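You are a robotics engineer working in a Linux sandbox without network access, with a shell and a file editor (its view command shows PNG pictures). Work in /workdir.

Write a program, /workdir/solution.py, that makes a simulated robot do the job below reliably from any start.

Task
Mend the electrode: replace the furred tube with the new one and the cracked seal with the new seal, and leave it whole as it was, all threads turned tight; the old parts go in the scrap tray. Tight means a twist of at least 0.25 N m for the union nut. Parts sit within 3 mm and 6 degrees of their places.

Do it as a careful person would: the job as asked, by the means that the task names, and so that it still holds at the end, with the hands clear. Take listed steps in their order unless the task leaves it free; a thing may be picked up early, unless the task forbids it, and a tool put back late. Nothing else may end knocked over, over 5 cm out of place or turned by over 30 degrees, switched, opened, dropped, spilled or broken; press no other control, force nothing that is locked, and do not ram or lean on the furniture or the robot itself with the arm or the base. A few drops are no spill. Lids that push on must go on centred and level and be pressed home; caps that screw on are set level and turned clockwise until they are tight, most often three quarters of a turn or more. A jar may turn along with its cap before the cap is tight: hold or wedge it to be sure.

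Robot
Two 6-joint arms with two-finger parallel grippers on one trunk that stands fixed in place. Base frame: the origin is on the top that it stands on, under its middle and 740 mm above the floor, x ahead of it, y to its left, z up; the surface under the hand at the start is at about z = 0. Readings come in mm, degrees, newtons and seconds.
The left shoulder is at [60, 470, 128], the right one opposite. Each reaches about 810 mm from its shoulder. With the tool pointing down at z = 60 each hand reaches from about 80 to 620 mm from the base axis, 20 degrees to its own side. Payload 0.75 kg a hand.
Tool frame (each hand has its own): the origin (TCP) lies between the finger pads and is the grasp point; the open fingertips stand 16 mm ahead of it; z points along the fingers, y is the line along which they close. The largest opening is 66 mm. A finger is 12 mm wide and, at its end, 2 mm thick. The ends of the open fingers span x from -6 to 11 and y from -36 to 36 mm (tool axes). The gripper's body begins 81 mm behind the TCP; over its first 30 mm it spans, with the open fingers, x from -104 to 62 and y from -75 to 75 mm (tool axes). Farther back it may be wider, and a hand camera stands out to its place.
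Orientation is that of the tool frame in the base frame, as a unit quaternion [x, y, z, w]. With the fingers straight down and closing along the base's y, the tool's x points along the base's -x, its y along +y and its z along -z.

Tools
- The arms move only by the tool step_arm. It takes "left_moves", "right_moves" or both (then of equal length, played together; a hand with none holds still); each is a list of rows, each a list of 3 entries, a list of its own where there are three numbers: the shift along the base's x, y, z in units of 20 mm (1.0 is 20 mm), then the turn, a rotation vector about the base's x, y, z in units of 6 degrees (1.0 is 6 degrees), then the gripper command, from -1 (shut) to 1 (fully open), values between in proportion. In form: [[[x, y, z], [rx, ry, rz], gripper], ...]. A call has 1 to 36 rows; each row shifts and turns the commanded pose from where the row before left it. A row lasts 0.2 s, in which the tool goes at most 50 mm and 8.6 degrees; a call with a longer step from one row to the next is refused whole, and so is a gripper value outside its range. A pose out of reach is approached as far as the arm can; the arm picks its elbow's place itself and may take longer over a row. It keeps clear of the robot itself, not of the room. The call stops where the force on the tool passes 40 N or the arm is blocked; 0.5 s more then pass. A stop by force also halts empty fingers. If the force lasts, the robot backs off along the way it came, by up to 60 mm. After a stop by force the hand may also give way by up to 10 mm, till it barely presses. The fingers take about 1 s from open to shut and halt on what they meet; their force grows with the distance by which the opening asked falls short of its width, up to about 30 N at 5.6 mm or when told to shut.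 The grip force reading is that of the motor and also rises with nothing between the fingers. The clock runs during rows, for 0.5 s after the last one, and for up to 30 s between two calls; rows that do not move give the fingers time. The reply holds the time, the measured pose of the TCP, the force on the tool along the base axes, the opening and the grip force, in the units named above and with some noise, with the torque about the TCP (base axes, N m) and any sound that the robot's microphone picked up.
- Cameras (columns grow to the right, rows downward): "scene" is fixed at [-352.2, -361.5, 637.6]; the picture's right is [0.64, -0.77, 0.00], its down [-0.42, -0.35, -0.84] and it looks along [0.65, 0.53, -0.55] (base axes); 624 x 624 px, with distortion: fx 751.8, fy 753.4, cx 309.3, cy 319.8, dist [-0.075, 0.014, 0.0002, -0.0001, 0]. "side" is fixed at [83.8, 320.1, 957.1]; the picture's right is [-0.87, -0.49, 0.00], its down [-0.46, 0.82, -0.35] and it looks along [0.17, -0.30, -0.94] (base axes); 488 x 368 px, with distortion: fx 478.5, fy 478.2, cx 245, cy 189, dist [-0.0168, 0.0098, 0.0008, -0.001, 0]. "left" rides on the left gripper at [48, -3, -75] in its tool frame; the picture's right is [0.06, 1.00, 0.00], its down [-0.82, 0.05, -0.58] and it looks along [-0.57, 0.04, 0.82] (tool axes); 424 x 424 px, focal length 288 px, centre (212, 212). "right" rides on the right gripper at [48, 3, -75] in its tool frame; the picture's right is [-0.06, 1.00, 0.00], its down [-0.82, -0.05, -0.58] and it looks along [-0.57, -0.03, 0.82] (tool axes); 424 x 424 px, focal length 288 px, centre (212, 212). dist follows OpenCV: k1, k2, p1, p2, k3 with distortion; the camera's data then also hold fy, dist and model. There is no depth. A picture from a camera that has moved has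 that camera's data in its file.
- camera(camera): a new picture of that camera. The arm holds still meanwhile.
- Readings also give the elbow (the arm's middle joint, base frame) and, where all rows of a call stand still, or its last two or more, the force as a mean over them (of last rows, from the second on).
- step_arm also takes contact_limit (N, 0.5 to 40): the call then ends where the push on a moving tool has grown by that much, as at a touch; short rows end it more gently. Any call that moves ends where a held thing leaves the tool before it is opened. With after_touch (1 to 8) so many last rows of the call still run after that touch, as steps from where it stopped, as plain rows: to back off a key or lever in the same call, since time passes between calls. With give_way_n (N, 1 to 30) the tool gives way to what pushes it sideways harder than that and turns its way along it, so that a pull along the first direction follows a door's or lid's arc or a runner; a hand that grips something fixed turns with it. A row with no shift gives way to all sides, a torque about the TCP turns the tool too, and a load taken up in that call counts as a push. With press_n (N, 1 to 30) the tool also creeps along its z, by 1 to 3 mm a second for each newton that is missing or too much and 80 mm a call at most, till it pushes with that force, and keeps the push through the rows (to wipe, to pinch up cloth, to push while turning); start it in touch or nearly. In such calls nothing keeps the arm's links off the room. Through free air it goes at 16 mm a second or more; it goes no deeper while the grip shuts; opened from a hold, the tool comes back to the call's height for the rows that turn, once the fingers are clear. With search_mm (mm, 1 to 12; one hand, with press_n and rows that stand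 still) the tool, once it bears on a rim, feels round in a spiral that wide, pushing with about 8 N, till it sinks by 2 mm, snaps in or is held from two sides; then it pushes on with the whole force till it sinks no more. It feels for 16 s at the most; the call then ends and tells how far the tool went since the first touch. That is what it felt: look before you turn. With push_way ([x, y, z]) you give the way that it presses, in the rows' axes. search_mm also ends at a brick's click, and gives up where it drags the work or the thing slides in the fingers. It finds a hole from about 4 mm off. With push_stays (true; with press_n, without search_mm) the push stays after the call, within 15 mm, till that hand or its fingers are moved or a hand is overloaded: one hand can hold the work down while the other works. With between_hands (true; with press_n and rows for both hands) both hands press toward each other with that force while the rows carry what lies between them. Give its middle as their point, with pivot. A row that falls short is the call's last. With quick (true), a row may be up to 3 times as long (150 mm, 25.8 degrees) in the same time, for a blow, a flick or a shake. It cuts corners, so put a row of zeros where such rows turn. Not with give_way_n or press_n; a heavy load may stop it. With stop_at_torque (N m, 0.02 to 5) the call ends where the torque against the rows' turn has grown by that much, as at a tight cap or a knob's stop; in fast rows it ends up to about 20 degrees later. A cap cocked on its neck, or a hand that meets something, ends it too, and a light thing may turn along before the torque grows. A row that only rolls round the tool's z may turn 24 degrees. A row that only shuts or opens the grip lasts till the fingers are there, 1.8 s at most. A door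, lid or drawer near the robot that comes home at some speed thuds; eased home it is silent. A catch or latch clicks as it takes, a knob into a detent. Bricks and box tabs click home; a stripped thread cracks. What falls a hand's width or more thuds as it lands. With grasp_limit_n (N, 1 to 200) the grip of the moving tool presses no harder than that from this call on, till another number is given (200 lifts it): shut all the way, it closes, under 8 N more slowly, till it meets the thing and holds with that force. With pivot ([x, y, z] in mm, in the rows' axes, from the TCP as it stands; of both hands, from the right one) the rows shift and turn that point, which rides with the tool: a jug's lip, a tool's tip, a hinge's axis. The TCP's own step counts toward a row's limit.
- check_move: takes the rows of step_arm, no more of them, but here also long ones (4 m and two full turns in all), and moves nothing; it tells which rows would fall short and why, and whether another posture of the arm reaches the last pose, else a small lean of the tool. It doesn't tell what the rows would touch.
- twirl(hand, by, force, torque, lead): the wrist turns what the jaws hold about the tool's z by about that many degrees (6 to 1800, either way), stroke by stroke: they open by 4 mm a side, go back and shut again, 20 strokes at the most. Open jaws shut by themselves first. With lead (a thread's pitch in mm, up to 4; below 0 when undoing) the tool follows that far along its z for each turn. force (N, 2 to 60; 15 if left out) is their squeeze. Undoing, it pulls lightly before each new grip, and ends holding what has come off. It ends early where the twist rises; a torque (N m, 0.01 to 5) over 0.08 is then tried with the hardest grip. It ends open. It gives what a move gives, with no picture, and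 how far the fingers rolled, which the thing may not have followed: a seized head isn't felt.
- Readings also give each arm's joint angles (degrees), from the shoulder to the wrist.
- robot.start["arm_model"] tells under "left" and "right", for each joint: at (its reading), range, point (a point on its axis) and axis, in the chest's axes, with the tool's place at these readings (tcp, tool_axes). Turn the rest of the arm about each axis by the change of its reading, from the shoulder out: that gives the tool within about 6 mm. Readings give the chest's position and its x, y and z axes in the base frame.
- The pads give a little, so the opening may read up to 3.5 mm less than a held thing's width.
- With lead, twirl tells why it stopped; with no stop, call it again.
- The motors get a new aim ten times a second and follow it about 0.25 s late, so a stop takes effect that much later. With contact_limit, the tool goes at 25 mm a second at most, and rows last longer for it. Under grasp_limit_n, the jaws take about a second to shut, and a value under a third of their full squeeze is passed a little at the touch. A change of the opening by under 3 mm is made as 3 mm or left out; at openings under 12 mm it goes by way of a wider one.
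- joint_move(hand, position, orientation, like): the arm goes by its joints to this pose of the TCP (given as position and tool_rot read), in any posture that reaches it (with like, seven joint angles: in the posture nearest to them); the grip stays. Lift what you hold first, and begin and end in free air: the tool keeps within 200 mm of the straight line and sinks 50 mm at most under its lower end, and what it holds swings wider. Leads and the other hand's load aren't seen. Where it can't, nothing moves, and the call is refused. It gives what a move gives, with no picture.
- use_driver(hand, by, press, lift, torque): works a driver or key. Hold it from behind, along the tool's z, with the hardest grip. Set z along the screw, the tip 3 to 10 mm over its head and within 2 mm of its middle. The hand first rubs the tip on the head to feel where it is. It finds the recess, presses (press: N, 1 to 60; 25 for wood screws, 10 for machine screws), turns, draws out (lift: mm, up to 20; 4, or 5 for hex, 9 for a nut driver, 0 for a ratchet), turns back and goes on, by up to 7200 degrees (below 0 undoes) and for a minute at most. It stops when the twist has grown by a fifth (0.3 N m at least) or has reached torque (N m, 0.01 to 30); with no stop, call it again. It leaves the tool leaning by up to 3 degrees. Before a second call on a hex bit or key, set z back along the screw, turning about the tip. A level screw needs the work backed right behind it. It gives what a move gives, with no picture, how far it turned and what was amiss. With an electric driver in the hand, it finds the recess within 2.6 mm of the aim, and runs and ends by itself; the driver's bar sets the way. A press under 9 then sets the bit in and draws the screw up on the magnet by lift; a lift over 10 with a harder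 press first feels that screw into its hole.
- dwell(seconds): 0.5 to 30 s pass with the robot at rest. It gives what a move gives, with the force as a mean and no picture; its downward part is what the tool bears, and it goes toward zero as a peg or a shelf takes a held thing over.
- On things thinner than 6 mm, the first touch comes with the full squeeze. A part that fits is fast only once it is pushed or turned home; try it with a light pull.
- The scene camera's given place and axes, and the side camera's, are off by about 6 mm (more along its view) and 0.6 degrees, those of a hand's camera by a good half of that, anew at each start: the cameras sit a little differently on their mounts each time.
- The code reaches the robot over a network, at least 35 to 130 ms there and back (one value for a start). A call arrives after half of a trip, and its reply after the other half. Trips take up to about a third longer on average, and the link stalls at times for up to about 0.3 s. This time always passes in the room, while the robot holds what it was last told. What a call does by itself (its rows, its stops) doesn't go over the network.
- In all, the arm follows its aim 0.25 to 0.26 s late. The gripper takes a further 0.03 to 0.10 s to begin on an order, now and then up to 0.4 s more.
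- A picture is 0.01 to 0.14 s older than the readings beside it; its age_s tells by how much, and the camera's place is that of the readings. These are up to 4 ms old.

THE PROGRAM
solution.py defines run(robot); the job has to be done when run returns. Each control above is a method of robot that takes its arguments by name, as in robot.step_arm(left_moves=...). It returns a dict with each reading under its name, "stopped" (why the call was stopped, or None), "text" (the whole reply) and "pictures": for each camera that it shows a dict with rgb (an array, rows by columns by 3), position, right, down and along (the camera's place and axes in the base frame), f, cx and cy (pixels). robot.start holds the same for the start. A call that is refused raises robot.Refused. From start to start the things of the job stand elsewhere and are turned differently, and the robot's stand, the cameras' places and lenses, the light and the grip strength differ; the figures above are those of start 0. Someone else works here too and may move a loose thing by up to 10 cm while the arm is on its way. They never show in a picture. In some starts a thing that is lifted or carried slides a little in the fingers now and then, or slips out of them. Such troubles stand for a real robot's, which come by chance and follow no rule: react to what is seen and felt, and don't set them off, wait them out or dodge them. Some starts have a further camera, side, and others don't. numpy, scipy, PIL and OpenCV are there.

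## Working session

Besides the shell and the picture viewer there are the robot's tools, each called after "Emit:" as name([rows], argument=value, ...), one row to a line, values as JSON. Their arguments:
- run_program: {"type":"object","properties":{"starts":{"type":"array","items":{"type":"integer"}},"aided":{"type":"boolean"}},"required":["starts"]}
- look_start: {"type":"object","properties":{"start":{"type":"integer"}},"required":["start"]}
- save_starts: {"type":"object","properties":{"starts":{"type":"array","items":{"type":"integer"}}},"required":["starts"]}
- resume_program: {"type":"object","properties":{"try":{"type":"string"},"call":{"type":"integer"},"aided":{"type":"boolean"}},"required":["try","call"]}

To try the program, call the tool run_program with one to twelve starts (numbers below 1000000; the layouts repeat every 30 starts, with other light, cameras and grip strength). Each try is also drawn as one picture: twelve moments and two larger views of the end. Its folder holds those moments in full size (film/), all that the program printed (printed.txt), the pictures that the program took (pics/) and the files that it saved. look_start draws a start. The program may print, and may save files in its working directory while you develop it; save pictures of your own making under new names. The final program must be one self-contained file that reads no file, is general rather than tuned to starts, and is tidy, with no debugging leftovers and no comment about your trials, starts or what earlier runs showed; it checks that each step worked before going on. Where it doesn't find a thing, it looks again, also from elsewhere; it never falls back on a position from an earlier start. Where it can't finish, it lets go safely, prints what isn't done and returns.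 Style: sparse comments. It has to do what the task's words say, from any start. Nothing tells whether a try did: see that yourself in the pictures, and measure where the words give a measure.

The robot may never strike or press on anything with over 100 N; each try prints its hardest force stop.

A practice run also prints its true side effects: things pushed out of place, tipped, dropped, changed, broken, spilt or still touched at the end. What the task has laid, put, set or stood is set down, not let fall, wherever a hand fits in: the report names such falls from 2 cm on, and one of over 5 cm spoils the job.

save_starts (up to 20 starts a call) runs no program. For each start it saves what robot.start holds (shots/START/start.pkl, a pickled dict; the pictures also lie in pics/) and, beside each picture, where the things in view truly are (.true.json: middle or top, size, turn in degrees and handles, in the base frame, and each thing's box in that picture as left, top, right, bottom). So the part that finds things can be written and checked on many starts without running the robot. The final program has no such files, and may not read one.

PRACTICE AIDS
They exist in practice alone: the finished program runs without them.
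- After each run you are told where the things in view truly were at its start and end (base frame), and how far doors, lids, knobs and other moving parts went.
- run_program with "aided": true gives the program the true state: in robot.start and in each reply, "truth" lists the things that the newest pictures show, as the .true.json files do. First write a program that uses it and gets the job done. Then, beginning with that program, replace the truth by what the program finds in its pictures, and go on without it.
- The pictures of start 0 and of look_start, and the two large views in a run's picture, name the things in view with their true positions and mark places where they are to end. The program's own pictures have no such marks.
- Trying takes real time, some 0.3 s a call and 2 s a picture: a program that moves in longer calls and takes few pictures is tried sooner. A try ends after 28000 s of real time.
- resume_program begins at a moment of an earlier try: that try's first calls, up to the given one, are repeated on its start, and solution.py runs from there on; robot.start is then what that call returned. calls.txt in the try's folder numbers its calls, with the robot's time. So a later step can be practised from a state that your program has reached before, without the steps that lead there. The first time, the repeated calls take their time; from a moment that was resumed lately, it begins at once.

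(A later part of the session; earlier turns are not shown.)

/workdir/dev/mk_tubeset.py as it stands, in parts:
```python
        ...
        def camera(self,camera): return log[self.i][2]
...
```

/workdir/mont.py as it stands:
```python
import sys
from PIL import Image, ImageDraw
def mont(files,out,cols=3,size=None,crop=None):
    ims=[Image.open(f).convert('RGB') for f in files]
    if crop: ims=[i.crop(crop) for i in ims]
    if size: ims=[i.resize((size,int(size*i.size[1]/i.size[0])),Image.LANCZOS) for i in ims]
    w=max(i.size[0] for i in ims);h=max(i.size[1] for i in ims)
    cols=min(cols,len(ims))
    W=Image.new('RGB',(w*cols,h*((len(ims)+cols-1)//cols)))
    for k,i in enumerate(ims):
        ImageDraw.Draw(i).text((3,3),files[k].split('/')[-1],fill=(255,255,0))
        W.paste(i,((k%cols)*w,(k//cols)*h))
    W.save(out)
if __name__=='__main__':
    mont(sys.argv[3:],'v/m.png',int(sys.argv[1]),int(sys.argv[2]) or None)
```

Emit:
run_program(starts=[200,201,202,203,204,205,206,207,208,209,210,211])

```text
start 200: the program ran to its end; ended at 432 s after 334 calls; force stops 0; side effects: none; picture: runs/037_start200/film.png
truly, at the start (base frame, mm): new tube middle [140.0, -12.0, 49.0], turned -90.0 degrees; new seal middle [140.0, -62.0, 17.0], turned -90.0 degrees; electrode shank middle [160.0, 150.0, 113.0], turned -90.0 degrees; spatter guard middle [160.0, 150.0, 122.0], turned -90.0 degrees; union nut middle [160.0, 150.0, 91.0], turned -90.0 degrees; electrode tip middle [160.0, 150.0, 162.0], turned -90.0 degrees; scrap tray top [270.0, -50.0, 4.0], turned -90.0 degrees; leaflet middle [502.0, 93.0, 133.0], turned -101.0 degrees; electrode holder middle [160.0, 150.0, 43.0], turned -90.0 degrees
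truly, at the end (base frame, mm): new tube middle [160.0, 150.0, 83.0], turned -87.0 degrees; new seal middle [160.0, 150.0, 85.0], turned -85.0 degrees; electrode shank middle [160.0, 150.0, 113.0], turned -91.0 degrees; spatter guard middle [160.0, 150.0, 121.0], turned -137.0 degrees; union nut middle [160.0, 150.0, 90.0], turned -137.0 degrees; electrode tip middle [160.0, 150.0, 162.0], turned -91.0 degrees; furred tube middle [277.0, -57.0, 9.0], turned -163.0 degrees; cracked seal middle [253.0, -93.0, 7.0], turned -100.0 degrees; scrap tray top [271.0, -58.0, 4.0], turned -91.0 degrees; electrode holder middle [160.0, 150.0, 43.0], turned -91.0 degrees; leaflet middle [502.0, 93.0, 133.0], turned -101.0 degrees; scrap tray middle [271.0, -58.0, 13.0], turned -91.0 degrees
The electrode is mended.

start 201: the program ran to its end; ended at 439 s after 329 calls; force stops 0; side effects: none; picture: runs/037_start201/film.png
truly, at the start (base frame, mm): new tube middle [190.0, -112.0, 49.0], turned -90.0 degrees; new seal middle [196.0, -161.0, 17.0], turned -93.0 degrees; electrode shank middle [210.0, 50.0, 113.0], turned -90.0 degrees; spatter guard middle [210.0, 50.0, 122.0], turned -90.0 degrees; union nut middle [210.0, 50.0, 91.0], turned -90.0 degrees; electrode tip middle [210.0, 50.0, 162.0], turned -90.0 degrees; scrap tray top [320.0, -150.0, 4.0], turned -90.0 degrees; electrode holder middle [210.0, 50.0, 43.0], turned -90.0 degrees; scrap tray middle [320.0, -150.0, 13.0], turned -90.0 degrees; leaflet middle [543.0, 85.0, 133.0], turned -79.0 degrees
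truly, at the end (base frame, mm): new tube middle [210.0, 50.0, 83.0], turned -88.0 degrees; new seal middle [210.0, 50.0, 85.0], turned -98.0 degrees; electrode shank middle [210.0, 50.0, 113.0], turned -90.0 degrees; spatter guard middle [210.0, 50.0, 121.0], turned -135.0 degrees; union nut middle [210.0, 50.0, 90.0], turned -135.0 degrees; electrode tip middle [210.0, 50.0, 162.0], turned -90.0 degrees; furred tube middle [308.0, -164.0, 9.0], turned -23.0 degrees; cracked seal middle [304.0, -114.0, 7.0], turned -82.0 degrees; scrap tray top [323.0, -144.0, 4.0], turned -90.0 degrees; scrap tray middle [323.0, -144.0, 13.0], turned -90.0 degrees; electrode holder middle [210.0, 50.0, 43.0], turned -90.0 degrees; leaflet middle [543.0, 85.0, 133.0], turned -79.0 degrees
The electrode is mended.

start 202: the program ran to its end; ended at 448 s after 332 calls; force stops 0; side effects: none; picture: runs/037_start202/film.png
truly, at the start (base frame, mm): new tube middle [240.0, -62.0, 49.0], turned -90.0 degrees; new seal middle [240.0, -112.0, 17.0], turned -90.0 degrees; electrode shank middle [260.0, 100.0, 113.0], turned -90.0 degrees; spatter guard middle [260.0, 100.0, 122.0], turned -90.0 degrees; union nut middle [260.0, 100.0, 91.0], turned -90.0 degrees; electrode tip middle [260.0, 100.0, 162.0], turned -90.0 degrees; scrap tray top [370.0, -100.0, 4.0], turned -90.0 degrees; electrode holder middle [260.0, 100.0, 43.0], turned -90.0 degrees; leaflet middle [534.0, 219.0, 133.0], turned -104.0 degrees; scrap tray middle [370.0, -100.0, 13.0], turned -90.0 degrees
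truly, at the end (base frame, mm): new tube middle [260.0, 100.0, 83.0], turned -79.0 degrees; new seal middle [261.0, 100.0, 85.0], turned -53.0 degrees; electrode shank middle [260.0, 100.0, 113.0], turned -92.0 degrees; spatter guard middle [260.0, 100.0, 121.0], turned -136.0 degrees; union nut middle [260.0, 100.0, 90.0], turned -135.0 degrees; electrode tip middle [260.0, 100.0, 162.0], turned -92.0 degrees; furred tube middle [348.0, -101.0, 9.0], turned -21.0 degrees; cracked seal middle [379.0, -114.0, 7.0], turned -157.0 degrees; scrap tray top [373.0, -92.0, 4.0], turned -90.0 degrees; electrode holder middle [260.0, 100.0, 43.0], turned -90.0 degrees; leaflet middle [534.0, 219.0, 133.0], turned -104.0 degrees; scrap tray middle [373.0, -92.0, 13.0], turned -90.0 degrees
The electrode is mended.

start 203: the program ran to its end; ended at 432 s after 328 calls; force stops 0; side effects: none; picture: runs/037_start203/film.png
truly, at the start (base frame, mm): new tube middle [140.0, -112.0, 49.0], turned -90.0 degrees; new seal middle [140.0, -162.0, 17.0], turned -90.0 degrees; electrode shank middle [160.0, 50.0, 113.0], turned -90.0 degrees; spatter guard middle [160.0, 50.0, 122.0], turned -90.0 degrees; union nut middle [160.0, 50.0, 91.0], turned -90.0 degrees; electrode tip middle [160.0, 50.0, 162.0], turned -90.0 degrees; scrap tray top [270.0, -150.0, 4.0], turned -90.0 degrees; leaflet middle [391.0, 204.0, 133.0], turned -100.0 degrees; electrode holder middle [160.0, 50.0, 43.0], turned -90.0 degrees; scrap tray middle [270.0, -150.0, 13.0], turned -90.0 degrees
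truly, at the end (base frame, mm): new tube middle [160.0, 50.0, 83.0], turned -89.0 degrees; new seal middle [160.0, 50.0, 85.0], turned -101.0 degrees; electrode shank middle [160.0, 50.0, 113.0], turned -90.0 degrees; spatter guard middle [160.0, 51.0, 121.0], turned -137.0 degrees; union nut middle [160.0, 50.0, 90.0], turned -138.0 degrees; electrode tip middle [160.0, 50.0, 162.0], turned -90.0 degrees; furred tube middle [261.0, -159.0, 9.0], turned -20.0 degrees; cracked seal middle [300.0, -174.0, 7.0], turned -73.0 degrees; scrap tray top [277.0, -144.0, 4.0], turned -89.0 degrees; leaflet middle [391.0, 204.0, 133.0], turned -100.0 degrees; scrap tray middle [277.0, -144.0, 13.0], turned -89.0 degrees; electrode holder middle [160.0, 50.0, 43.0], turned -91.0 degrees
The electrode is mended.

start 204: the program ran to its end; ended at 456 s after 339 calls; force stops 0; side effects: none; picture: runs/037_start204/film.png
truly, at the start (base frame, mm): new tube middle [140.0, -162.0, 49.0], turned -90.0 degrees; new seal middle [140.0, -212.0, 17.0], turned -90.0 degrees; electrode shank middle [160.0, 0.0, 113.0], turned -90.0 degrees; spatter guard middle [160.0, 0.0, 122.0], turned -90.0 degrees; union nut middle [160.0, 0.0, 91.0], turned -90.0 degrees; electrode tip middle [160.0, 0.0, 162.0], turned -90.0 degrees; scrap tray top [152.0, -301.0, 4.0], turned 180.0 degrees; scrap tray middle [152.0, -301.0, 13.0], turned 180.0 degrees
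truly, at the end (base frame, mm): new tube middle [160.0, 0.0, 83.0], turned -88.0 degrees; new seal middle [160.0, 0.0, 85.0], turned -86.0 degrees; electrode shank middle [160.0, 0.0, 113.0], turned -91.0 degrees; spatter guard middle [160.0, 0.0, 121.0], turned -135.0 degrees; union nut middle [160.0, 0.0, 90.0], turned -136.0 degrees; electrode tip middle [160.0, 0.0, 162.0], turned -91.0 degrees; furred tube middle [143.0, -282.0, 8.0], turned -101.0 degrees; cracked seal middle [174.0, -315.0, 7.0], turned -86.0 degrees; scrap tray top [156.0, -301.0, 4.0], turned 180.0 degrees; scrap tray middle [156.0, -301.0, 13.0], turned 180.0 degrees; leaflet middle [494.0, 56.0, 133.0], turned -88.0 degrees; electrode holder middle [160.0, 0.0, 43.0], turned -91.0 degrees
The electrode is mended.

start 205: the program ran to its end; ended at 267 s after 183 calls; force stops 0; side effects: el seal old was dropped, not set down; picture: runs/037_start205/film.png
truly, at the start (base frame, mm): new tube middle [140.0, -112.0, 49.0], turned -90.0 degrees; new seal middle [140.0, -162.0, 17.0], turned -90.0 degrees; electrode shank middle [160.0, 50.0, 113.0], turned -90.0 degrees; spatter guard middle [160.0, 50.0, 122.0], turned -90.0 degrees; union nut middle [160.0, 50.0, 91.0], turned -90.0 degrees; electrode tip middle [160.0, 50.0, 162.0], turned -90.0 degrees; scrap tray top [270.0, -150.0, 4.0], turned -90.0 degrees; electrode holder middle [160.0, 50.0, 43.0], turned -90.0 degrees; leaflet middle [427.0, 207.0, 133.0], turned -78.0 degrees; scrap tray middle [270.0, -150.0, 13.0], turned -90.0 degrees
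truly, at the end (base frame, mm): new tube middle [140.0, -112.0, 49.0], turned -90.0 degrees; new seal middle [140.0, -162.0, 17.0], turned -90.0 degrees; electrode shank middle [250.0, 281.0, 53.0], turned -58.0 degrees; spatter guard middle [250.0, 281.0, 62.0], turned 90.0 degrees; union nut middle [250.0, 282.0, 31.0], turned 96.0 degrees; electrode tip middle [250.0, 281.0, 102.0], turned -58.0 degrees; furred tube middle [260.0, -155.0, 9.0], turned -21.0 degrees; cracked seal middle [177.0, -79.0, 6.0], turned 162.0 degrees; scrap tray top [275.0, -141.0, 4.0], turned -90.0 degrees; leaflet middle [427.0, 207.0, 133.0], turned -78.0 degrees; scrap tray middle [275.0, -141.0, 13.0], turned -90.0 degrees; electrode holder middle [159.0, 50.0, 43.0], turned -90.0 degrees
Stopped: the cracked seal is not in the fingers. Not done: laying the cracked seal in the tray, fitting the new tube, fitting the new seal, putting the head back, tightening the union nut, taking the hands clear.

start 206: the program ran to its end; ended at 441 s after 346 calls; force stops 0; side effects: none; picture: runs/037_start206/film.png
truly, at the start (base frame, mm): new tube middle [190.0, -62.0, 49.0], turned -90.0 degrees; new seal middle [190.0, -112.0, 17.0], turned -90.0 degrees; electrode shank middle [210.0, 100.0, 113.0], turned -90.0 degrees; spatter guard middle [210.0, 100.0, 122.0], turned -90.0 degrees; union nut middle [210.0, 100.0, 91.0], turned -90.0 degrees; electrode tip middle [210.0, 100.0, 162.0], turned -90.0 degrees; scrap tray top [320.0, -100.0, 4.0], turned -90.0 degrees; scrap tray middle [320.0, -100.0, 13.0], turned -90.0 degrees; electrode holder middle [210.0, 100.0, 43.0], turned -90.0 degrees; leaflet middle [560.0, 16.0, 133.0], turned -84.0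 degrees
truly, at the end (base frame, mm): new tube middle [210.0, 100.0, 83.0], turned -82.0 degrees; new seal middle [210.0, 101.0, 85.0], turned -48.0 degrees; electrode shank middle [210.0, 100.0, 113.0], turned -87.0 degrees; spatter guard middle [210.0, 100.0, 121.0], turned -129.0 degrees; union nut middle [210.0, 100.0, 90.0], turned -129.0 degrees; electrode tip middle [210.0, 100.0, 162.0], turned -87.0 degrees; furred tube middle [299.0, -103.0, 9.0], turned -21.0 degrees; cracked seal middle [323.0, -115.0, 7.0], turned -155.0 degrees; scrap tray top [321.0, -96.0, 4.0], turned -90.0 degrees; electrode holder middle [210.0, 100.0, 43.0], turned -91.0 degrees; scrap tray middle [321.0, -96.0, 13.0], turned -90.0 degrees
The electrode is mended.

start 207: the program ran to its end; ended at 434 s after 327 calls; force stops 0; side effects: none; picture: runs/037_start207/film.png
truly, at the start (base frame, mm): new tube middle [190.0, -62.0, 49.0], turned -90.0 degrees; new seal middle [190.0, -112.0, 17.0], turned -90.0 degrees; electrode shank middle [210.0, 100.0, 113.0], turned -90.0 degrees; spatter guard middle [210.0, 100.0, 122.0], turned -90.0 degrees; union nut middle [210.0, 100.0, 91.0], turned -90.0 degrees; electrode tip middle [210.0, 100.0, 162.0], turned -90.0 degrees; scrap tray top [320.0, -100.0, 4.0], turned -90.0 degrees; scrap tray middle [320.0, -100.0, 13.0], turned -90.0 degrees; electrode holder middle [210.0, 100.0, 43.0], turned -90.0 degrees; leaflet middle [512.0, 258.0, 133.0], turned -78.0 degrees
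truly, at the end (base frame, mm): new tube middle [210.0, 100.0, 83.0], turned -82.0 degrees; new seal middle [210.0, 100.0, 85.0], turned -85.0 degrees; electrode shank middle [210.0, 100.0, 113.0], turned -90.0 degrees; spatter guard middle [210.0, 100.0, 121.0], turned -134.0 degrees; union nut middle [210.0, 100.0, 90.0], turned -134.0 degrees; electrode tip middle [210.0, 100.0, 162.0], turned -90.0 degrees; furred tube middle [301.0, -92.0, 9.0], turned -17.0 degrees; cracked seal middle [338.0, -109.0, 7.0], turned -159.0 degrees; scrap tray top [322.0, -92.0, 4.0], turned -90.0 degrees; leaflet middle [512.0, 258.0, 133.0], turned -78.0 degrees; electrode holder middle [210.0, 100.0, 43.0], turned -90.0 degrees; scrap tray middle [322.0, -92.0, 13.0], turned -90.0 degrees
The electrode is mended.

start 208: the program ran to its end; ended at 417 s after 326 calls; force stops 0; side effects: none; picture: runs/037_start208/film.png
truly, at the start (base frame, mm): new tube middle [240.0, -112.0, 49.0], turned -90.0 degrees; new seal middle [240.0, -162.0, 17.0], turned -90.0 degrees; electrode shank middle [260.0, 50.0, 113.0], turned -90.0 degrees; spatter guard middle [260.0, 50.0, 122.0], turned -90.0 degrees; union nut middle [260.0, 50.0, 91.0], turned -90.0 degrees; electrode tip middle [260.0, 50.0, 162.0], turned -90.0 degrees; scrap tray top [370.0, -150.0, 4.0], turned -90.0 degrees; electrode holder middle [260.0, 50.0, 43.0], turned -90.0 degrees; scrap tray middle [370.0, -150.0, 13.0], turned -90.0 degrees; leaflet middle [517.0, 192.0, 133.0], turned -82.0 degrees
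truly, at the end (base frame, mm): new tube middle [260.0, 51.0, 83.0], turned -88.0 degrees; new seal middle [260.0, 51.0, 85.0], turned -79.0 degrees; electrode shank middle [260.0, 50.0, 113.0], turned -90.0 degrees; spatter guard middle [260.0, 50.0, 121.0], turned -130.0 degrees; union nut middle [260.0, 50.0, 90.0], turned -131.0 degrees; electrode tip middle [260.0, 50.0, 162.0], turned -90.0 degrees; furred tube middle [392.0, -169.0, 9.0], turned 156.0 degrees; cracked seal middle [362.0, -154.0, 7.0], turned -68.0 degrees; scrap tray top [373.0, -145.0, 4.0], turned -90.0 degrees; leaflet middle [517.0, 192.0, 133.0], turned -82.0 degrees; scrap tray middle [373.0, -145.0, 13.0], turned -90.0 degrees; electrode holder middle [260.0, 50.0, 43.0], turned -90.0 degrees
The electrode is mended.

start 209: the program ran to its end; ended at 457 s after 347 calls; force stops 0; side effects: none; picture: runs/037_start209/film.png
truly, at the start (base frame, mm): new tube middle [190.0, -112.0, 49.0], turned -90.0 degrees; new seal middle [187.0, -161.0, 17.0], turned -87.0 degrees; electrode shank middle [210.0, 50.0, 113.0], turned -90.0 degrees; spatter guard middle [210.0, 50.0, 122.0], turned -90.0 degrees; union nut middle [210.0, 50.0, 91.0], turned -90.0 degrees; electrode tip middle [210.0, 50.0, 162.0], turned -90.0 degrees; scrap tray top [320.0, -150.0, 4.0], turned -90.0 degrees; electrode holder middle [210.0, 50.0, 43.0], turned -90.0 degrees; scrap tray middle [320.0, -150.0, 13.0], turned -90.0 degrees; leaflet middle [481.0, 159.0, 133.0], turned -93.0 degrees
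truly, at the end (base frame, mm): new tube middle [210.0, 50.0, 83.0], turned -89.0 degrees; new seal middle [210.0, 51.0, 85.0], turned -67.0 degrees; electrode shank middle [210.0, 50.0, 113.0], turned -90.0 degrees; spatter guard middle [210.0, 50.0, 121.0], turned -142.0 degrees; union nut middle [210.0, 50.0, 90.0], turned -141.0 degrees; electrode tip middle [210.0, 50.0, 162.0], turned -90.0 degrees; furred tube middle [310.0, -156.0, 9.0], turned -22.0 degrees; cracked seal middle [343.0, -178.0, 7.0], turned -78.0 degrees; scrap tray top [322.0, -148.0, 4.0], turned -90.0 degrees; leaflet middle [481.0, 159.0, 133.0], turned -93.0 degrees; scrap tray middle [322.0, -148.0, 13.0], turned -90.0 degrees; electrode holder middle [210.0, 50.0, 43.0], turned -91.0 degrees
The electrode is mended.

start 210: the program ran to its end; ended at 452 s after 356 calls; force stops 0; side effects: none; picture: runs/037_start210/film.png
truly, at the start (base frame, mm): new tube middle [190.0, -62.0, 49.0], turned -90.0 degrees; new seal middle [190.0, -112.0, 17.0], turned -90.0 degrees; electrode shank middle [210.0, 100.0, 113.0], turned -90.0 degrees; spatter guard middle [210.0, 100.0, 122.0], turned -90.0 degrees; union nut middle [210.0, 100.0, 91.0], turned -90.0 degrees; electrode tip middle [210.0, 100.0, 162.0], turned -90.0 degrees; scrap tray top [320.0, -100.0, 4.0], turned -90.0 degrees; electrode holder middle [210.0, 100.0, 43.0], turned -90.0 degrees; scrap tray middle [320.0, -100.0, 13.0], turned -90.0 degrees; leaflet middle [540.0, 79.0, 133.0], turned -103.0 degrees
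truly, at the end (base frame, mm): new tube middle [210.0, 100.0, 83.0], turned -82.0 degrees; new seal middle [210.0, 100.0, 85.0], turned -65.0 degrees; electrode shank middle [210.0, 100.0, 113.0], turned -90.0 degrees; spatter guard middle [210.0, 100.0, 121.0], turned -134.0 degrees; union nut middle [210.0, 100.0, 90.0], turned -133.0 degrees; electrode tip middle [210.0, 100.0, 162.0], turned -90.0 degrees; furred tube middle [335.0, -97.0, 9.0], turned 22.0 degrees; cracked seal middle [298.0, -102.0, 7.0], turned -97.0 degrees; scrap tray top [318.0, -105.0, 4.0], turned -90.0 degrees; electrode holder middle [210.0, 100.0, 43.0], turned -90.0 degrees; scrap tray middle [318.0, -105.0, 13.0], turned -90.0 degrees; leaflet middle [540.0, 79.0, 133.0], turned -103.0 degrees
The electrode is mended.

start 211: the program ran to its end; ended at 406 s after 314 calls; force stops 0; side effects: none; picture: runs/037_start211/film.png
truly, at the start (base frame, mm): new tube middle [140.0, -12.0, 49.0], turned -90.0 degrees; new seal middle [147.0, -51.0, 14.0], turned -93.0 degrees; electrode shank middle [160.0, 150.0, 113.0], turned -90.0 degrees; spatter guard middle [160.0, 150.0, 122.0], turned -90.0 degrees; union nut middle [160.0, 150.0, 91.0], turned -90.0 degrees; electrode tip middle [160.0, 150.0, 162.0], turned -90.0 degrees; scrap tray top [270.0, -50.0, 4.0], turned -90.0 degrees; leaflet middle [483.0, 190.0, 133.0], turned -89.0 degrees; electrode holder middle [160.0, 150.0, 43.0], turned -90.0 degrees
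truly, at the end (base frame, mm): new tube middle [160.0, 150.0, 83.0], turned -84.0 degrees; new seal middle [160.0, 150.0, 85.0], turned -69.0 degrees; electrode shank middle [160.0, 150.0, 113.0], turned -89.0 degrees; spatter guard middle [160.0, 150.0, 121.0], turned -163.0 degrees; union nut middle [160.0, 150.0, 90.0], turned -163.0 degrees; electrode tip middle [160.0, 150.0, 162.0], turned -89.0 degrees; furred tube middle [245.0, -52.0, 9.0], turned -160.0 degrees; cracked seal middle [275.0, -42.0, 7.0], turned -113.0 degrees; scrap tray top [270.0, -53.0, 4.0], turned -90.0 degrees; leaflet middle [483.0, 190.0, 133.0], turned -89.0 degrees; electrode holder middle [160.0, 150.0, 43.0], turned -90.0 degrees; scrap tray middle [270.0, -53.0, 13.0], turned -90.0 degrees
The electrode is mended.
```

```bash
cd /workdir/runs/037_start205; ls; ls pics | tail -30; tail -45 calls.txt | cut -c1-260
```

```text
calls.txt
film
film.png
pics
printed.txt
solution.py
108_left.json
108_left.png
114_right.json
114_right.png
116_right.json
116_right.png
118_right.json
118_right.png
129_right.json
129_right.png
132_right.json
132_right.png
144_right.json
144_right.png
148_right.json
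148_right.png
150_right.json
150_right.png
165_right.json
165_right.png
167_right.json
167_right.png
180_right.json
180_right.png
183_right.json
183_right.png
200_right.json
200_right.png
202_right.json
202_right.png
139 208.9 s step_arm
140 209.7 s step_arm
141 210.6 s step_arm
142 213.6 s step_arm
143 214.7 s step_arm
144 215.5 s step_arm
145 217.8 s step_arm
146 219.2 s step_arm
147 220.1 s step_arm
148 222.5 s step_arm
149 223.8 s step_arm
150 223.9 s camera
151 226.1 s step_arm
152 226.2 s camera
153 227.6 s step_arm
154 228.4 s step_arm
155 229.3 s step_arm
156 230.1 s step_arm
157 231.1 s step_arm
158 232.0 s step_arm
159 233.1 s step_arm
160 236.3 s step_arm
161 237.3 s step_arm
162 238.2 s step_arm
163 240.5 s step_arm
164 241.9 s step_arm
165 242.7 s step_arm
166 245.2 s step_arm
167 246.2 s step_arm
168 246.4 s camera
169 248.8 s step_arm
170 248.9 s camera
171 250.7 s step_arm
172 251.6 s step_arm
173 252.6 s step_arm
174 253.4 s step_arm
175 254.2 s step_arm
176 255.1 s step_arm
177 258.3 s step_arm
178 259.4 s step_arm
179 260.2 s step_arm
180 262.5 s step_arm
181 264.2 s step_arm
182 265.2 s step_arm
183 267.0 s joint_move
```

View /workdir/runs/037_start205/film.png

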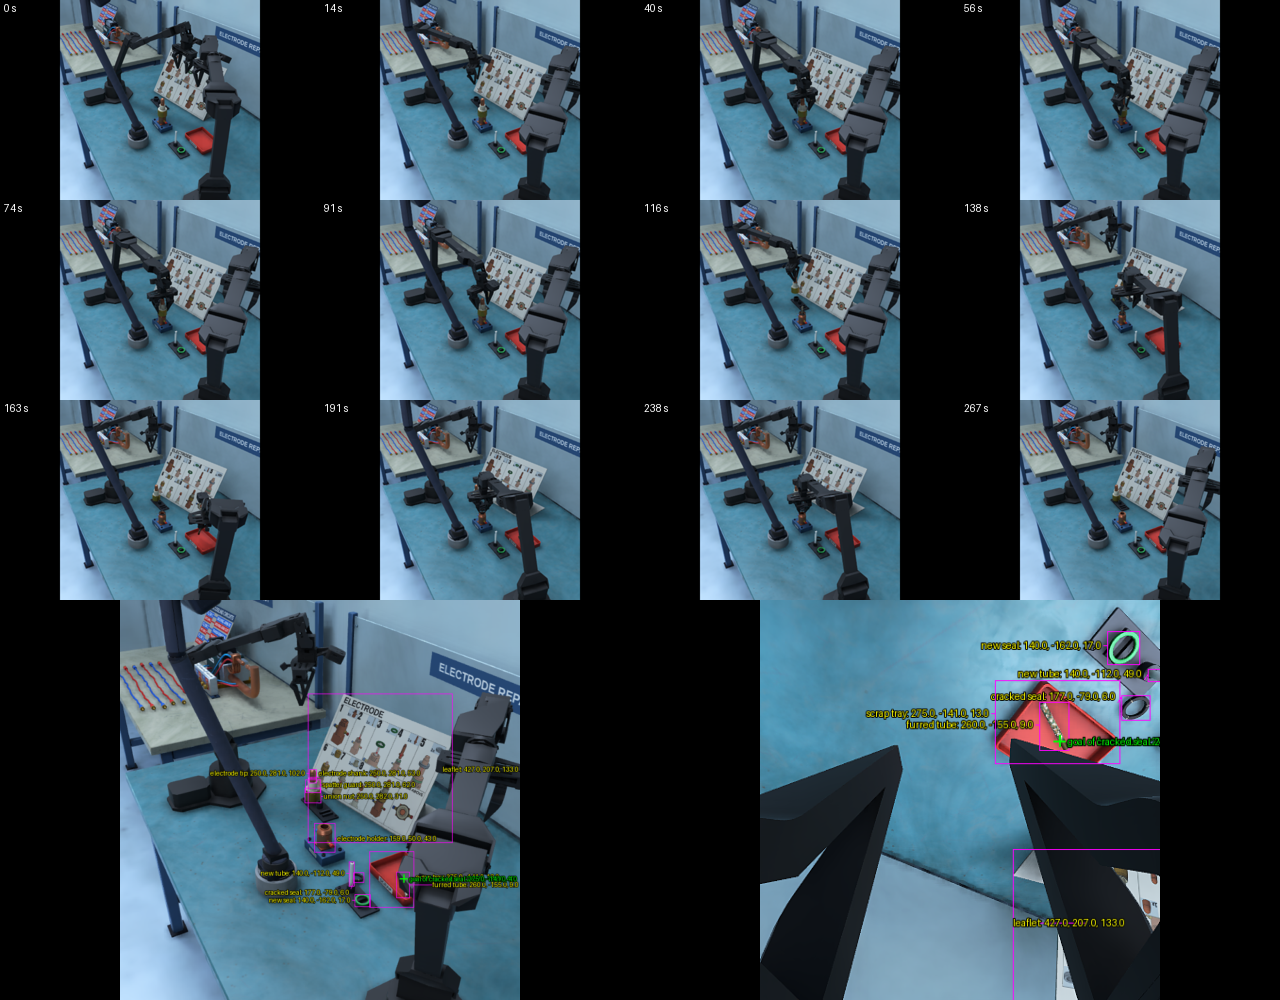

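```bash
cd /workdir/runs/037_start205; sed -n 108,140p calls.txt | tr '\n' ';'; cd /workdir; python mont.py 3 424 runs/037_start205/pics/{129,132,144,148,150,165}_right.png; ls runs/037_start205/pics | wc -l; ls runs/037_start205/film
```

```text
108 161.8 s camera;109 163.3 s step_arm;110 164.7 s step_arm;111 168.3 s step_arm;112 169.2 s step_arm;113 170.6 s step_arm;114 172.4 s step_arm;115 174.2 s step_arm;116 176.1 s step_arm;117 177.3 s step_arm;118 177.4 s camera;119 180.8 s step_arm;120 181.7 s step_arm;121 181.8 s camera;122 184.4 s step_arm;123 184.6 s camera;124 186.7 s step_arm;125 187.6 s step_arm;126 190.0 s step_arm;127 191.3 s step_arm;128 192.7 s step_arm;129 196.4 s step_arm;130 197.4 s step_arm;131 198.2 s step_arm;132 199.7 s step_arm;133 200.5 s joint_move;134 202.4 s step_arm;135 205.2 s step_arm;136 205.3 s camera;137 207.4 s step_arm;138 207.6 s camera;139 208.9 s step_arm;140 209.7 s step_arm;72
00_0s.png
01_14s.png
02_40s.png
03_56s.png
04_74s.png
05_91s.png
06_116s.png
07_138s.png
08_163s.png
09_191s.png
10_238s.png
11_267s.png
```

View /workdir/v/m.png

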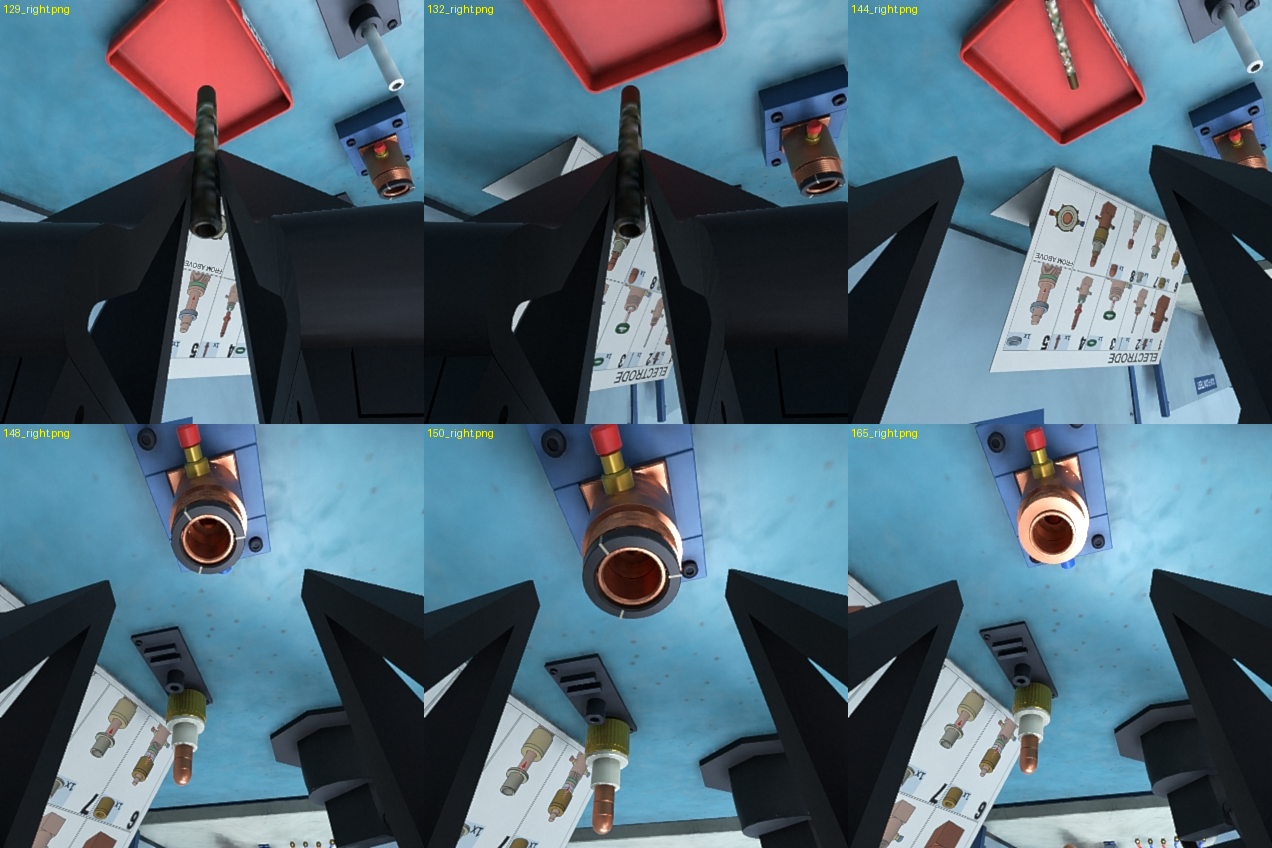

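```bash
cd /workdir; cp solution.py /tmp/final_037.py; cp -r src /tmp/src_037; cat dev/e13.py | head -80; cat > solution.py <<'E'
def run(robot):
    s = robot.start
    print(s['text'][:1500])
    for t in s.get('truth', []):
        print(t)
    r = robot.camera(camera='right')
    for t in r.get('truth', []):
        print(t)
E
```

```text
run=wrapped(run)
```

Emit:
resume_program(try="037_start205", call=128, aided=true)

```text
start 205: the program ran to its end; ended at 193 s after 1 calls; force stops 0; side effects: el seal old is still touched; picture: runs/038_start205/film.png
truly, at the start (base frame, mm): new tube middle [140.0, -112.0, 49.0], turned -90.0 degrees; new seal middle [140.0, -162.0, 17.0], turned -90.0 degrees; electrode shank middle [160.0, 50.0, 113.0], turned -90.0 degrees; spatter guard middle [160.0, 50.0, 122.0], turned -90.0 degrees; union nut middle [160.0, 50.0, 91.0], turned -90.0 degrees; electrode tip middle [160.0, 50.0, 162.0], turned -90.0 degrees; scrap tray top [270.0, -150.0, 4.0], turned -90.0 degrees; electrode holder middle [160.0, 50.0, 43.0], turned -90.0 degrees; leaflet middle [427.0, 207.0, 133.0], turned -78.0 degrees; scrap tray middle [270.0, -150.0, 13.0], turned -90.0 degrees
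truly, at the end (base frame, mm): new tube middle [140.0, -112.0, 49.0], turned -90.0 degrees; new seal middle [140.0, -162.0, 17.0], turned -90.0 degrees; electrode shank middle [250.0, 281.0, 53.0], turned -58.0 degrees; spatter guard middle [250.0, 281.0, 62.0], turned 90.0 degrees; union nut middle [250.0, 282.0, 31.0], turned 96.0 degrees; electrode tip middle [250.0, 281.0, 102.0], turned -58.0 degrees; furred tube middle [260.0, -155.0, 9.0], turned -21.0 degrees; cracked seal middle [160.0, 51.0, 135.0], turned -90.0 degrees; scrap tray top [275.0, -141.0, 4.0], turned -90.0 degrees; electrode holder middle [159.0, 50.0, 43.0], turned -90.0 degrees; scrap tray middle [275.0, -141.0, 13.0], turned -90.0 degrees; leaflet middle [427.0, 207.0, 133.0], turned -78.0 degrees
hank', 'centre': [250.0, 281.0, 53.0], 'size': [34.0, 34.0, 94.0], 'yaw': -58.0, 'tilt': 0, 'foot_top_z': [6.0, 100.0]}
{'name': 'spatter guard', 'centre': [250.0, 281.0, 62.0], 'size': [44.0, 44.0, 28.0], 'yaw': 90.0, 'tilt': 0, 'foot_top_z': [48.0, 76.0]}
{'name': 'union nut', 'centre': [250.0, 282.0, 31.0], 'size': [48.0, 48.0, 34.0], 'yaw': 96.0, 'tilt': 0, 'foot_top_z': [14.0, 48.0]}
{'name': 'electrode tip', 'centre': [250.0, 281.0, 102.0], 'size': [20.0, 20.0, 23.0], 'yaw': -58.0, 'tilt': 0, 'foot_top_z': [90.0, 113.0]}
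{'name': 'scrap tray', 'top': [275.0, -141.0, 4.0], 'size': [138.0, 98.0], 'yaw': -90.0}
{'name': 'electrode holder', 'centre': [159.0, 50.0, 43.0], 'size': [82.0, 40.0, 85.0], 'yaw': -90.0, 'tilt': 0, 'foot_top_z': [0.0, 85.0]}
{'name': 'scrap tray', 'centre': [275.0, -141.0, 13.0], 'size': [150.0, 110.0, 25.0], 'yaw': -90.0, 'tilt': 0, 'foot_top_z': [0.0, 25.0]}
{'name': 'leaflet', 'centre': [427.0, 207.0, 133.0], 'size': [420.0, 193.0, 265.0], 'yaw': -78.0, 'tilt': 0, 'foot_top_z': [0.0, 265.0]}
{'name': 'new tube', 'centre': [140.0, -112.0, 49.0], 'size': [9.0, 9.0, 85.0], 'yaw': -90.0, 'tilt': 0, 'foot_top_z': [6.0, 91.0]}
{'name': 'new seal', 'centre': [140.0, -162.0, 17.0], 'size': [35.0, 35.0, 6.0], 'yaw': -90.0, 'tilt': 0, 'foot_top_z': [14.0, 20.0]}
{'name': 'electrode shank', 'centre': [250.0, 281.0, 53.0], 'size': [34.0, 34.0, 94.0], 'yaw': -58.0, 'tilt': 0, 'foot_top_z': [6.0, 100.0]}
{'name': 'spatter guard', 'centre': [250.0, 281.0, 62.0], 'size': [44.0, 44.0, 28.0], 'yaw': 90.0, 'tilt': 0, 'foot_top_z': [48.0, 76.0]}
{'name': 'union nut', 'centre': [250.0, 282.0, 31.0], 'size': [48.0, 48.0, 34.0], 'yaw': 96.0, 'tilt': 0, 'foot_top_z': [14.0, 48.0]}
{'name': 'electrode tip', 'centre': [250.0, 281.0, 102.0], 'size': [20.0, 20.0, 23.0], 'yaw': -58.0, 'tilt': 0, 'foot_top_z': [90.0, 113.0]}
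{'name': 'cracked seal', 'centre': [160.0, 51.0, 135.0], 'size': [35.0, 35.0, 6.0], 'yaw': -90.0, 'tilt': 1, 'foot_top_z': [132.0, 138.0]}
{'name': 'scrap tray', 'top': [275.0, -141.0, 4.0], 'size': [138.0, 98.0], 'yaw': -90.0}
{'name': 'electrode holder', 'centre': [159.0, 50.0, 43.0], 'size': [82.0, 40.0, 85.0], 'yaw': -90.0, 'tilt': 0, 'foot_top_z': [0.0, 85.0]}
{'name': 'scrap tray', 'centre': [275.0, -141.0, 13.0], 'size': [150.0, 110.0, 25.0], 'yaw': -90.0, 'tilt': 0, 'foot_top_z': [0.0, 25.0]}
{'name': 'leaflet', 'centre': [427.0, 207.0, 133.0], 'size': [420.0, 193.0, 265.0], 'yaw': -78.0, 'tilt': 0, 'foot_top_z': [0.0, 265.0]}
```

```bash
cd /workdir; head -c 1800 runs/038_start205/printed.txt; ls runs/038_start205/pics; cat > solution.py <<'E'
def run(robot):
    s = robot.start
    print(s['text'][:1200])
    r = robot.camera(camera='right')
    for t in r.get('truth', []):
        if 'cracked' in t['name']:
            print(t)
E
```

```text
clock: 192.7
left_position: [250.3, 332.0, 322.1]
left_tool_rot: [0.328, 0.945, 0.016, 0.008]
left_ft_force: [0.1, 0.7, -0.5]
left_torque: [-0.02, 0.02, 0.02]
left_grip_width: 65.9
left_grasp_force: 0.0
left_joint angles: [37.7, -21.0, 0.0, 93.1, -2.1, 107.5, -1.4]
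left_elbow: [19.1, 502.2, 429.1]
right_position: [162.0, 53.3, 149.3]
right_tool_rot: [-0.638, 0.766, 0.039, 0.065]
right_ft_force: [-0.9, 0.0, -6.6]
right_torque: [0.25, -0.2, -0.07]
right_grip_width: 33.9
right_grasp_force: 9.3
right_joint angles: [79.5, 30.4, 0.0, 61.5, -1.4, 79.5, 0.0]
right_elbow: [96.9, -270.1, 357.0]
right joints allow a turn about the tool's z of: [170.0, -170.0]
chest position: [0.2, 0.3, 128.0]
chest axes: [[1.0, 0.0, 0.0], [0.0, 1.0, 0.0], [0.0, 0.0, 1.0]]
{'name': 'new tube', 'centre': [140.0, -112.0, 49.0], 'size': [9.0, 9.0, 85.0], 'yaw': -90.0, 'tilt': 0, 'foot_top_z': [6.0, 91.0]}
{'name': 'new seal', 'centre': [140.0, -162.0, 17.0], 'size': [35.0, 35.0, 6.0], 'yaw': -90.0, 'tilt': 0, 'foot_top_z': [14.0, 20.0]}
{'name': 'electrode shank', 'centre': [250.0, 281.0, 53.0], 'size': [34.0, 34.0, 94.0], 'yaw': -58.0, 'tilt': 0, 'foot_top_z': [6.0, 100.0]}
{'name': 'spatter guard', 'centre': [250.0, 281.0, 62.0], 'size': [44.0, 44.0, 28.0], 'yaw': 90.0, 'tilt': 0, 'foot_top_z': [48.0, 76.0]}
{'name': 'union nut', 'centre': [250.0, 282.0, 31.0], 'size': [48.0, 48.0, 34.0], 'yaw': 96.0, 'tilt': 0, 'foot_top_z': [14.0, 48.0]}
{'name': 'electrode tip', 'centre': [250.0, 281.0, 102.0], 'size': [20.0, 20.0, 23.0], 'yaw': -58.0, 'tilt': 0, 'foot_top_z': [90.0, 113.0]}
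{'name': 'scrap tray', 'top': [275.0, -141.0, 4.0], 'size': [138.0, 98.0], 'yaw': -90.0}
{'name': 'electrode holder', 'centre': [159.0, 50.0, 43.0], 'size': [82.0, 40.0, 85.0], 'yaw': -90.0, 'tilt': 0, 'foot_top_z': [0.0, 85.158_right.json
158_right.png
```

Emit:
resume_program(try="037_start205", call=129, aided=true)

```text
start 205: the program ran to its end; ended at 196 s after 1 calls; force stops 0; side effects: el seal old is still touched; picture: runs/039_start205/film.png
truly, at the start (base frame, mm): new tube middle [140.0, -112.0, 49.0], turned -90.0 degrees; new seal middle [140.0, -162.0, 17.0], turned -90.0 degrees; electrode shank middle [160.0, 50.0, 113.0], turned -90.0 degrees; spatter guard middle [160.0, 50.0, 122.0], turned -90.0 degrees; union nut middle [160.0, 50.0, 91.0], turned -90.0 degrees; electrode tip middle [160.0, 50.0, 162.0], turned -90.0 degrees; scrap tray top [270.0, -150.0, 4.0], turned -90.0 degrees; electrode holder middle [160.0, 50.0, 43.0], turned -90.0 degrees; leaflet middle [427.0, 207.0, 133.0], turned -78.0 degrees; scrap tray middle [270.0, -150.0, 13.0], turned -90.0 degrees
truly, at the end (base frame, mm): new tube middle [140.0, -112.0, 49.0], turned -90.0 degrees; new seal middle [140.0, -162.0, 17.0], turned -90.0 degrees; electrode shank middle [250.0, 281.0, 53.0], turned -58.0 degrees; spatter guard middle [250.0, 281.0, 62.0], turned 90.0 degrees; union nut middle [250.0, 282.0, 31.0], turned 96.0 degrees; electrode tip middle [250.0, 281.0, 102.0], turned -58.0 degrees; furred tube middle [260.0, -155.0, 9.0], turned -21.0 degrees; cracked seal middle [222.0, -220.0, 198.0], turned -112.0 degrees; scrap tray top [275.0, -141.0, 4.0], turned -90.0 degrees; scrap tray middle [275.0, -141.0, 13.0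], turned -90.0 degrees; leaflet middle [427.0, 207.0, 133.0], turned -78.0 degrees; electrode holder middle [159.0, 50.0, 43.0], turned -90.0 degrees
clock: 196.1
left_position: [250.3, 332.0, 322.1]
left_tool_rot: [0.328, 0.945, 0.016, 0.008]
left_ft_force: [0.1, 0.7, -0.5]
left_torque: [-0.02, 0.02, 0.02]
left_grip_width: 65.9
left_grasp_force: 0.0
left_joint angles: [37.7, -21.0, 0.0, 93.1, -2.1, 107.5, -1.4]
left_elbow: [19.1, 502.2, 429.1]
right_position: [223.1, -222.3, 211.8]
right_tool_rot: [-0.467, 0.854, 0.101, 0.206]
right_ft_force: [3.5, 7.8, 2.7]
right_torque: [0.22, -0.25, -0.05]
right_grip_width: 33.9
right_grasp_force: 9.3
right_joint angles: [57.4, -28.6, 0.0, 124.1, -1.4, 58.0, 0.5]
right_elbow: [10.9, -547.1, 420.0]
right joints allow a turn about the tool's z of: [170.0, -170.0]
chest position: [0.2, 0.3, 128.0]
chest axes: [[1.0, 0.0, 0.0], [0.0, 1.0, 0.0], [0.0, 0.0, 1.0]]
{'name': 'cracked seal', 'centre': [222.0, -220.0, 198.0], 'size': [35.0, 35.0, 6.0], 'yaw': -112.0, 'tilt': 17, 'foot_top_z': [189.0, 207.0]}
```

```bash
cd /workdir; cat > solution.py <<'E'
def run(robot):
    def show(r):
        print(r['clock'], r.get('stopped'), r['right_grip_width'], r['right_grasp_force'], [l for l in r['text'].splitlines() if 'heard' in l or 'stop' in l],
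              [(t['centre'], t['tilt']) for t in r.get('truth', []) if 'cracked' in t['name']])
    show(robot.start)
    for k in range(4):
        show(robot.step_arm(right_moves=[[[0, 0, 0], [0, 0, 0], -1]] * 2))
        show(robot.camera(camera='right'))
E
```

```text
(no output)
```

Emit:
resume_program(try="037_start205", call=129, aided=true)

```text
start 205: the program crashed; ended at 197 s after 2 calls; force stops 0; side effects: el seal old is still touched; picture: runs/040_start205/film.png
truly, at the start (base frame, mm): new tube middle [140.0, -112.0, 49.0], turned -90.0 degrees; new seal middle [140.0, -162.0, 17.0], turned -90.0 degrees; electrode shank middle [160.0, 50.0, 113.0], turned -90.0 degrees; spatter guard middle [160.0, 50.0, 122.0], turned -90.0 degrees; union nut middle [160.0, 50.0, 91.0], turned -90.0 degrees; electrode tip middle [160.0, 50.0, 162.0], turned -90.0 degrees; scrap tray top [270.0, -150.0, 4.0], turned -90.0 degrees; electrode holder middle [160.0, 50.0, 43.0], turned -90.0 degrees; leaflet middle [427.0, 207.0, 133.0], turned -78.0 degrees; scrap tray middle [270.0, -150.0, 13.0], turned -90.0 degrees
truly, at the end (base frame, mm): new tube middle [140.0, -112.0, 49.0], turned -90.0 degrees; new seal middle [140.0, -162.0, 17.0], turned -90.0 degrees; electrode shank middle [250.0, 281.0, 53.0], turned -58.0 degrees; spatter guard middle [250.0, 281.0, 62.0], turned 90.0 degrees; union nut middle [250.0, 282.0, 31.0], turned 96.0 degrees; electrode tip middle [250.0, 281.0, 102.0], turned -58.0 degrees; furred tube middle [260.0, -155.0, 9.0], turned -21.0 degrees; cracked seal middle [222.0, -221.0, 198.0], turned -112.0 degrees; scrap tray top [275.0, -141.0, 4.0], turned -90.0 degrees; scrap tray middle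 [275.0, -141.0, 13.0], turned -90.0 degrees; leaflet middle [427.0, 207.0, 133.0], turned -78.0 degrees; electrode holder middle [159.0, 50.0, 43.0], turned -90.0 degrees
196.1 None 33.9 9.3 [] [([222.0, -220.0, 198.0], 17)]
197.1 None 33.9 9.3 [] [([222.0, -221.0, 198.0], 17)]
Traceback (most recent call last):
  File "solution.py", line 8, in run
    show(robot.camera(camera='right'))
    ~~~~^^^^^^^^^^^^^^^^^^^^^^^^^^^^^^
  File "solution.py", line 3, in show
    print(r['clock'], r.get('stopped'), r['right_grip_width'], r['right_grasp_force'], [l for l in r['text'].splitlines() if 'heard' in l or 'stop' in l],
          ~^^^^^^^^^
KeyError: 'clock'
```

```bash
cd /workdir; cp /tmp/final_037.py solution.py; for d in runs/037_start20{3,5}; do echo $d; awk '{print $1,$2,$4}' $d/calls.txt | sed -n 112,134p | tr '\n' ';'; echo; done; grep -l "left the" runs/0[23]*/notes.txt | head -20
```

```text
runs/037_start203
112 163.7 step_arm;113 164.5 step_arm;114 164.6 camera;115 166.7 step_arm;116 167.9 step_arm;117 168.0 camera;118 169.5 step_arm;119 170.9 step_arm;120 174.5 step_arm;121 175.3 step_arm;122 176.8 step_arm;123 178.6 step_arm;124 180.5 step_arm;125 182.4 step_arm;126 183.8 step_arm;127 183.9 camera;128 187.6 step_arm;129 188.4 step_arm;130 188.5 camera;131 190.5 step_arm;132 190.6 camera;133 191.8 step_arm;134 192.7 step_arm;
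runs/037_start205
112 169.2 step_arm;113 170.6 step_arm;114 172.4 step_arm;115 174.2 step_arm;116 176.1 step_arm;117 177.3 step_arm;118 177.4 camera;119 180.8 step_arm;120 181.7 step_arm;121 181.8 camera;122 184.4 step_arm;123 184.6 camera;124 186.7 step_arm;125 187.6 step_arm;126 190.0 step_arm;127 191.3 step_arm;128 192.7 step_arm;129 196.4 step_arm;130 197.4 step_arm;131 198.2 step_arm;132 199.7 step_arm;133 200.5 joint_move;134 202.4 step_arm;
runs/022_start2/notes.txt
runs/024_start32/notes.txt
runs/024_start33/notes.txt
runs/024_start39/notes.txt
runs/026_start82/notes.txt
runs/027_start64/notes.txt
runs/028_start102/notes.txt
runs/029_start110/notes.txt
runs/029_start114/notes.txt
runs/031_start135/notes.txt
runs/032_start140/notes.txt
```

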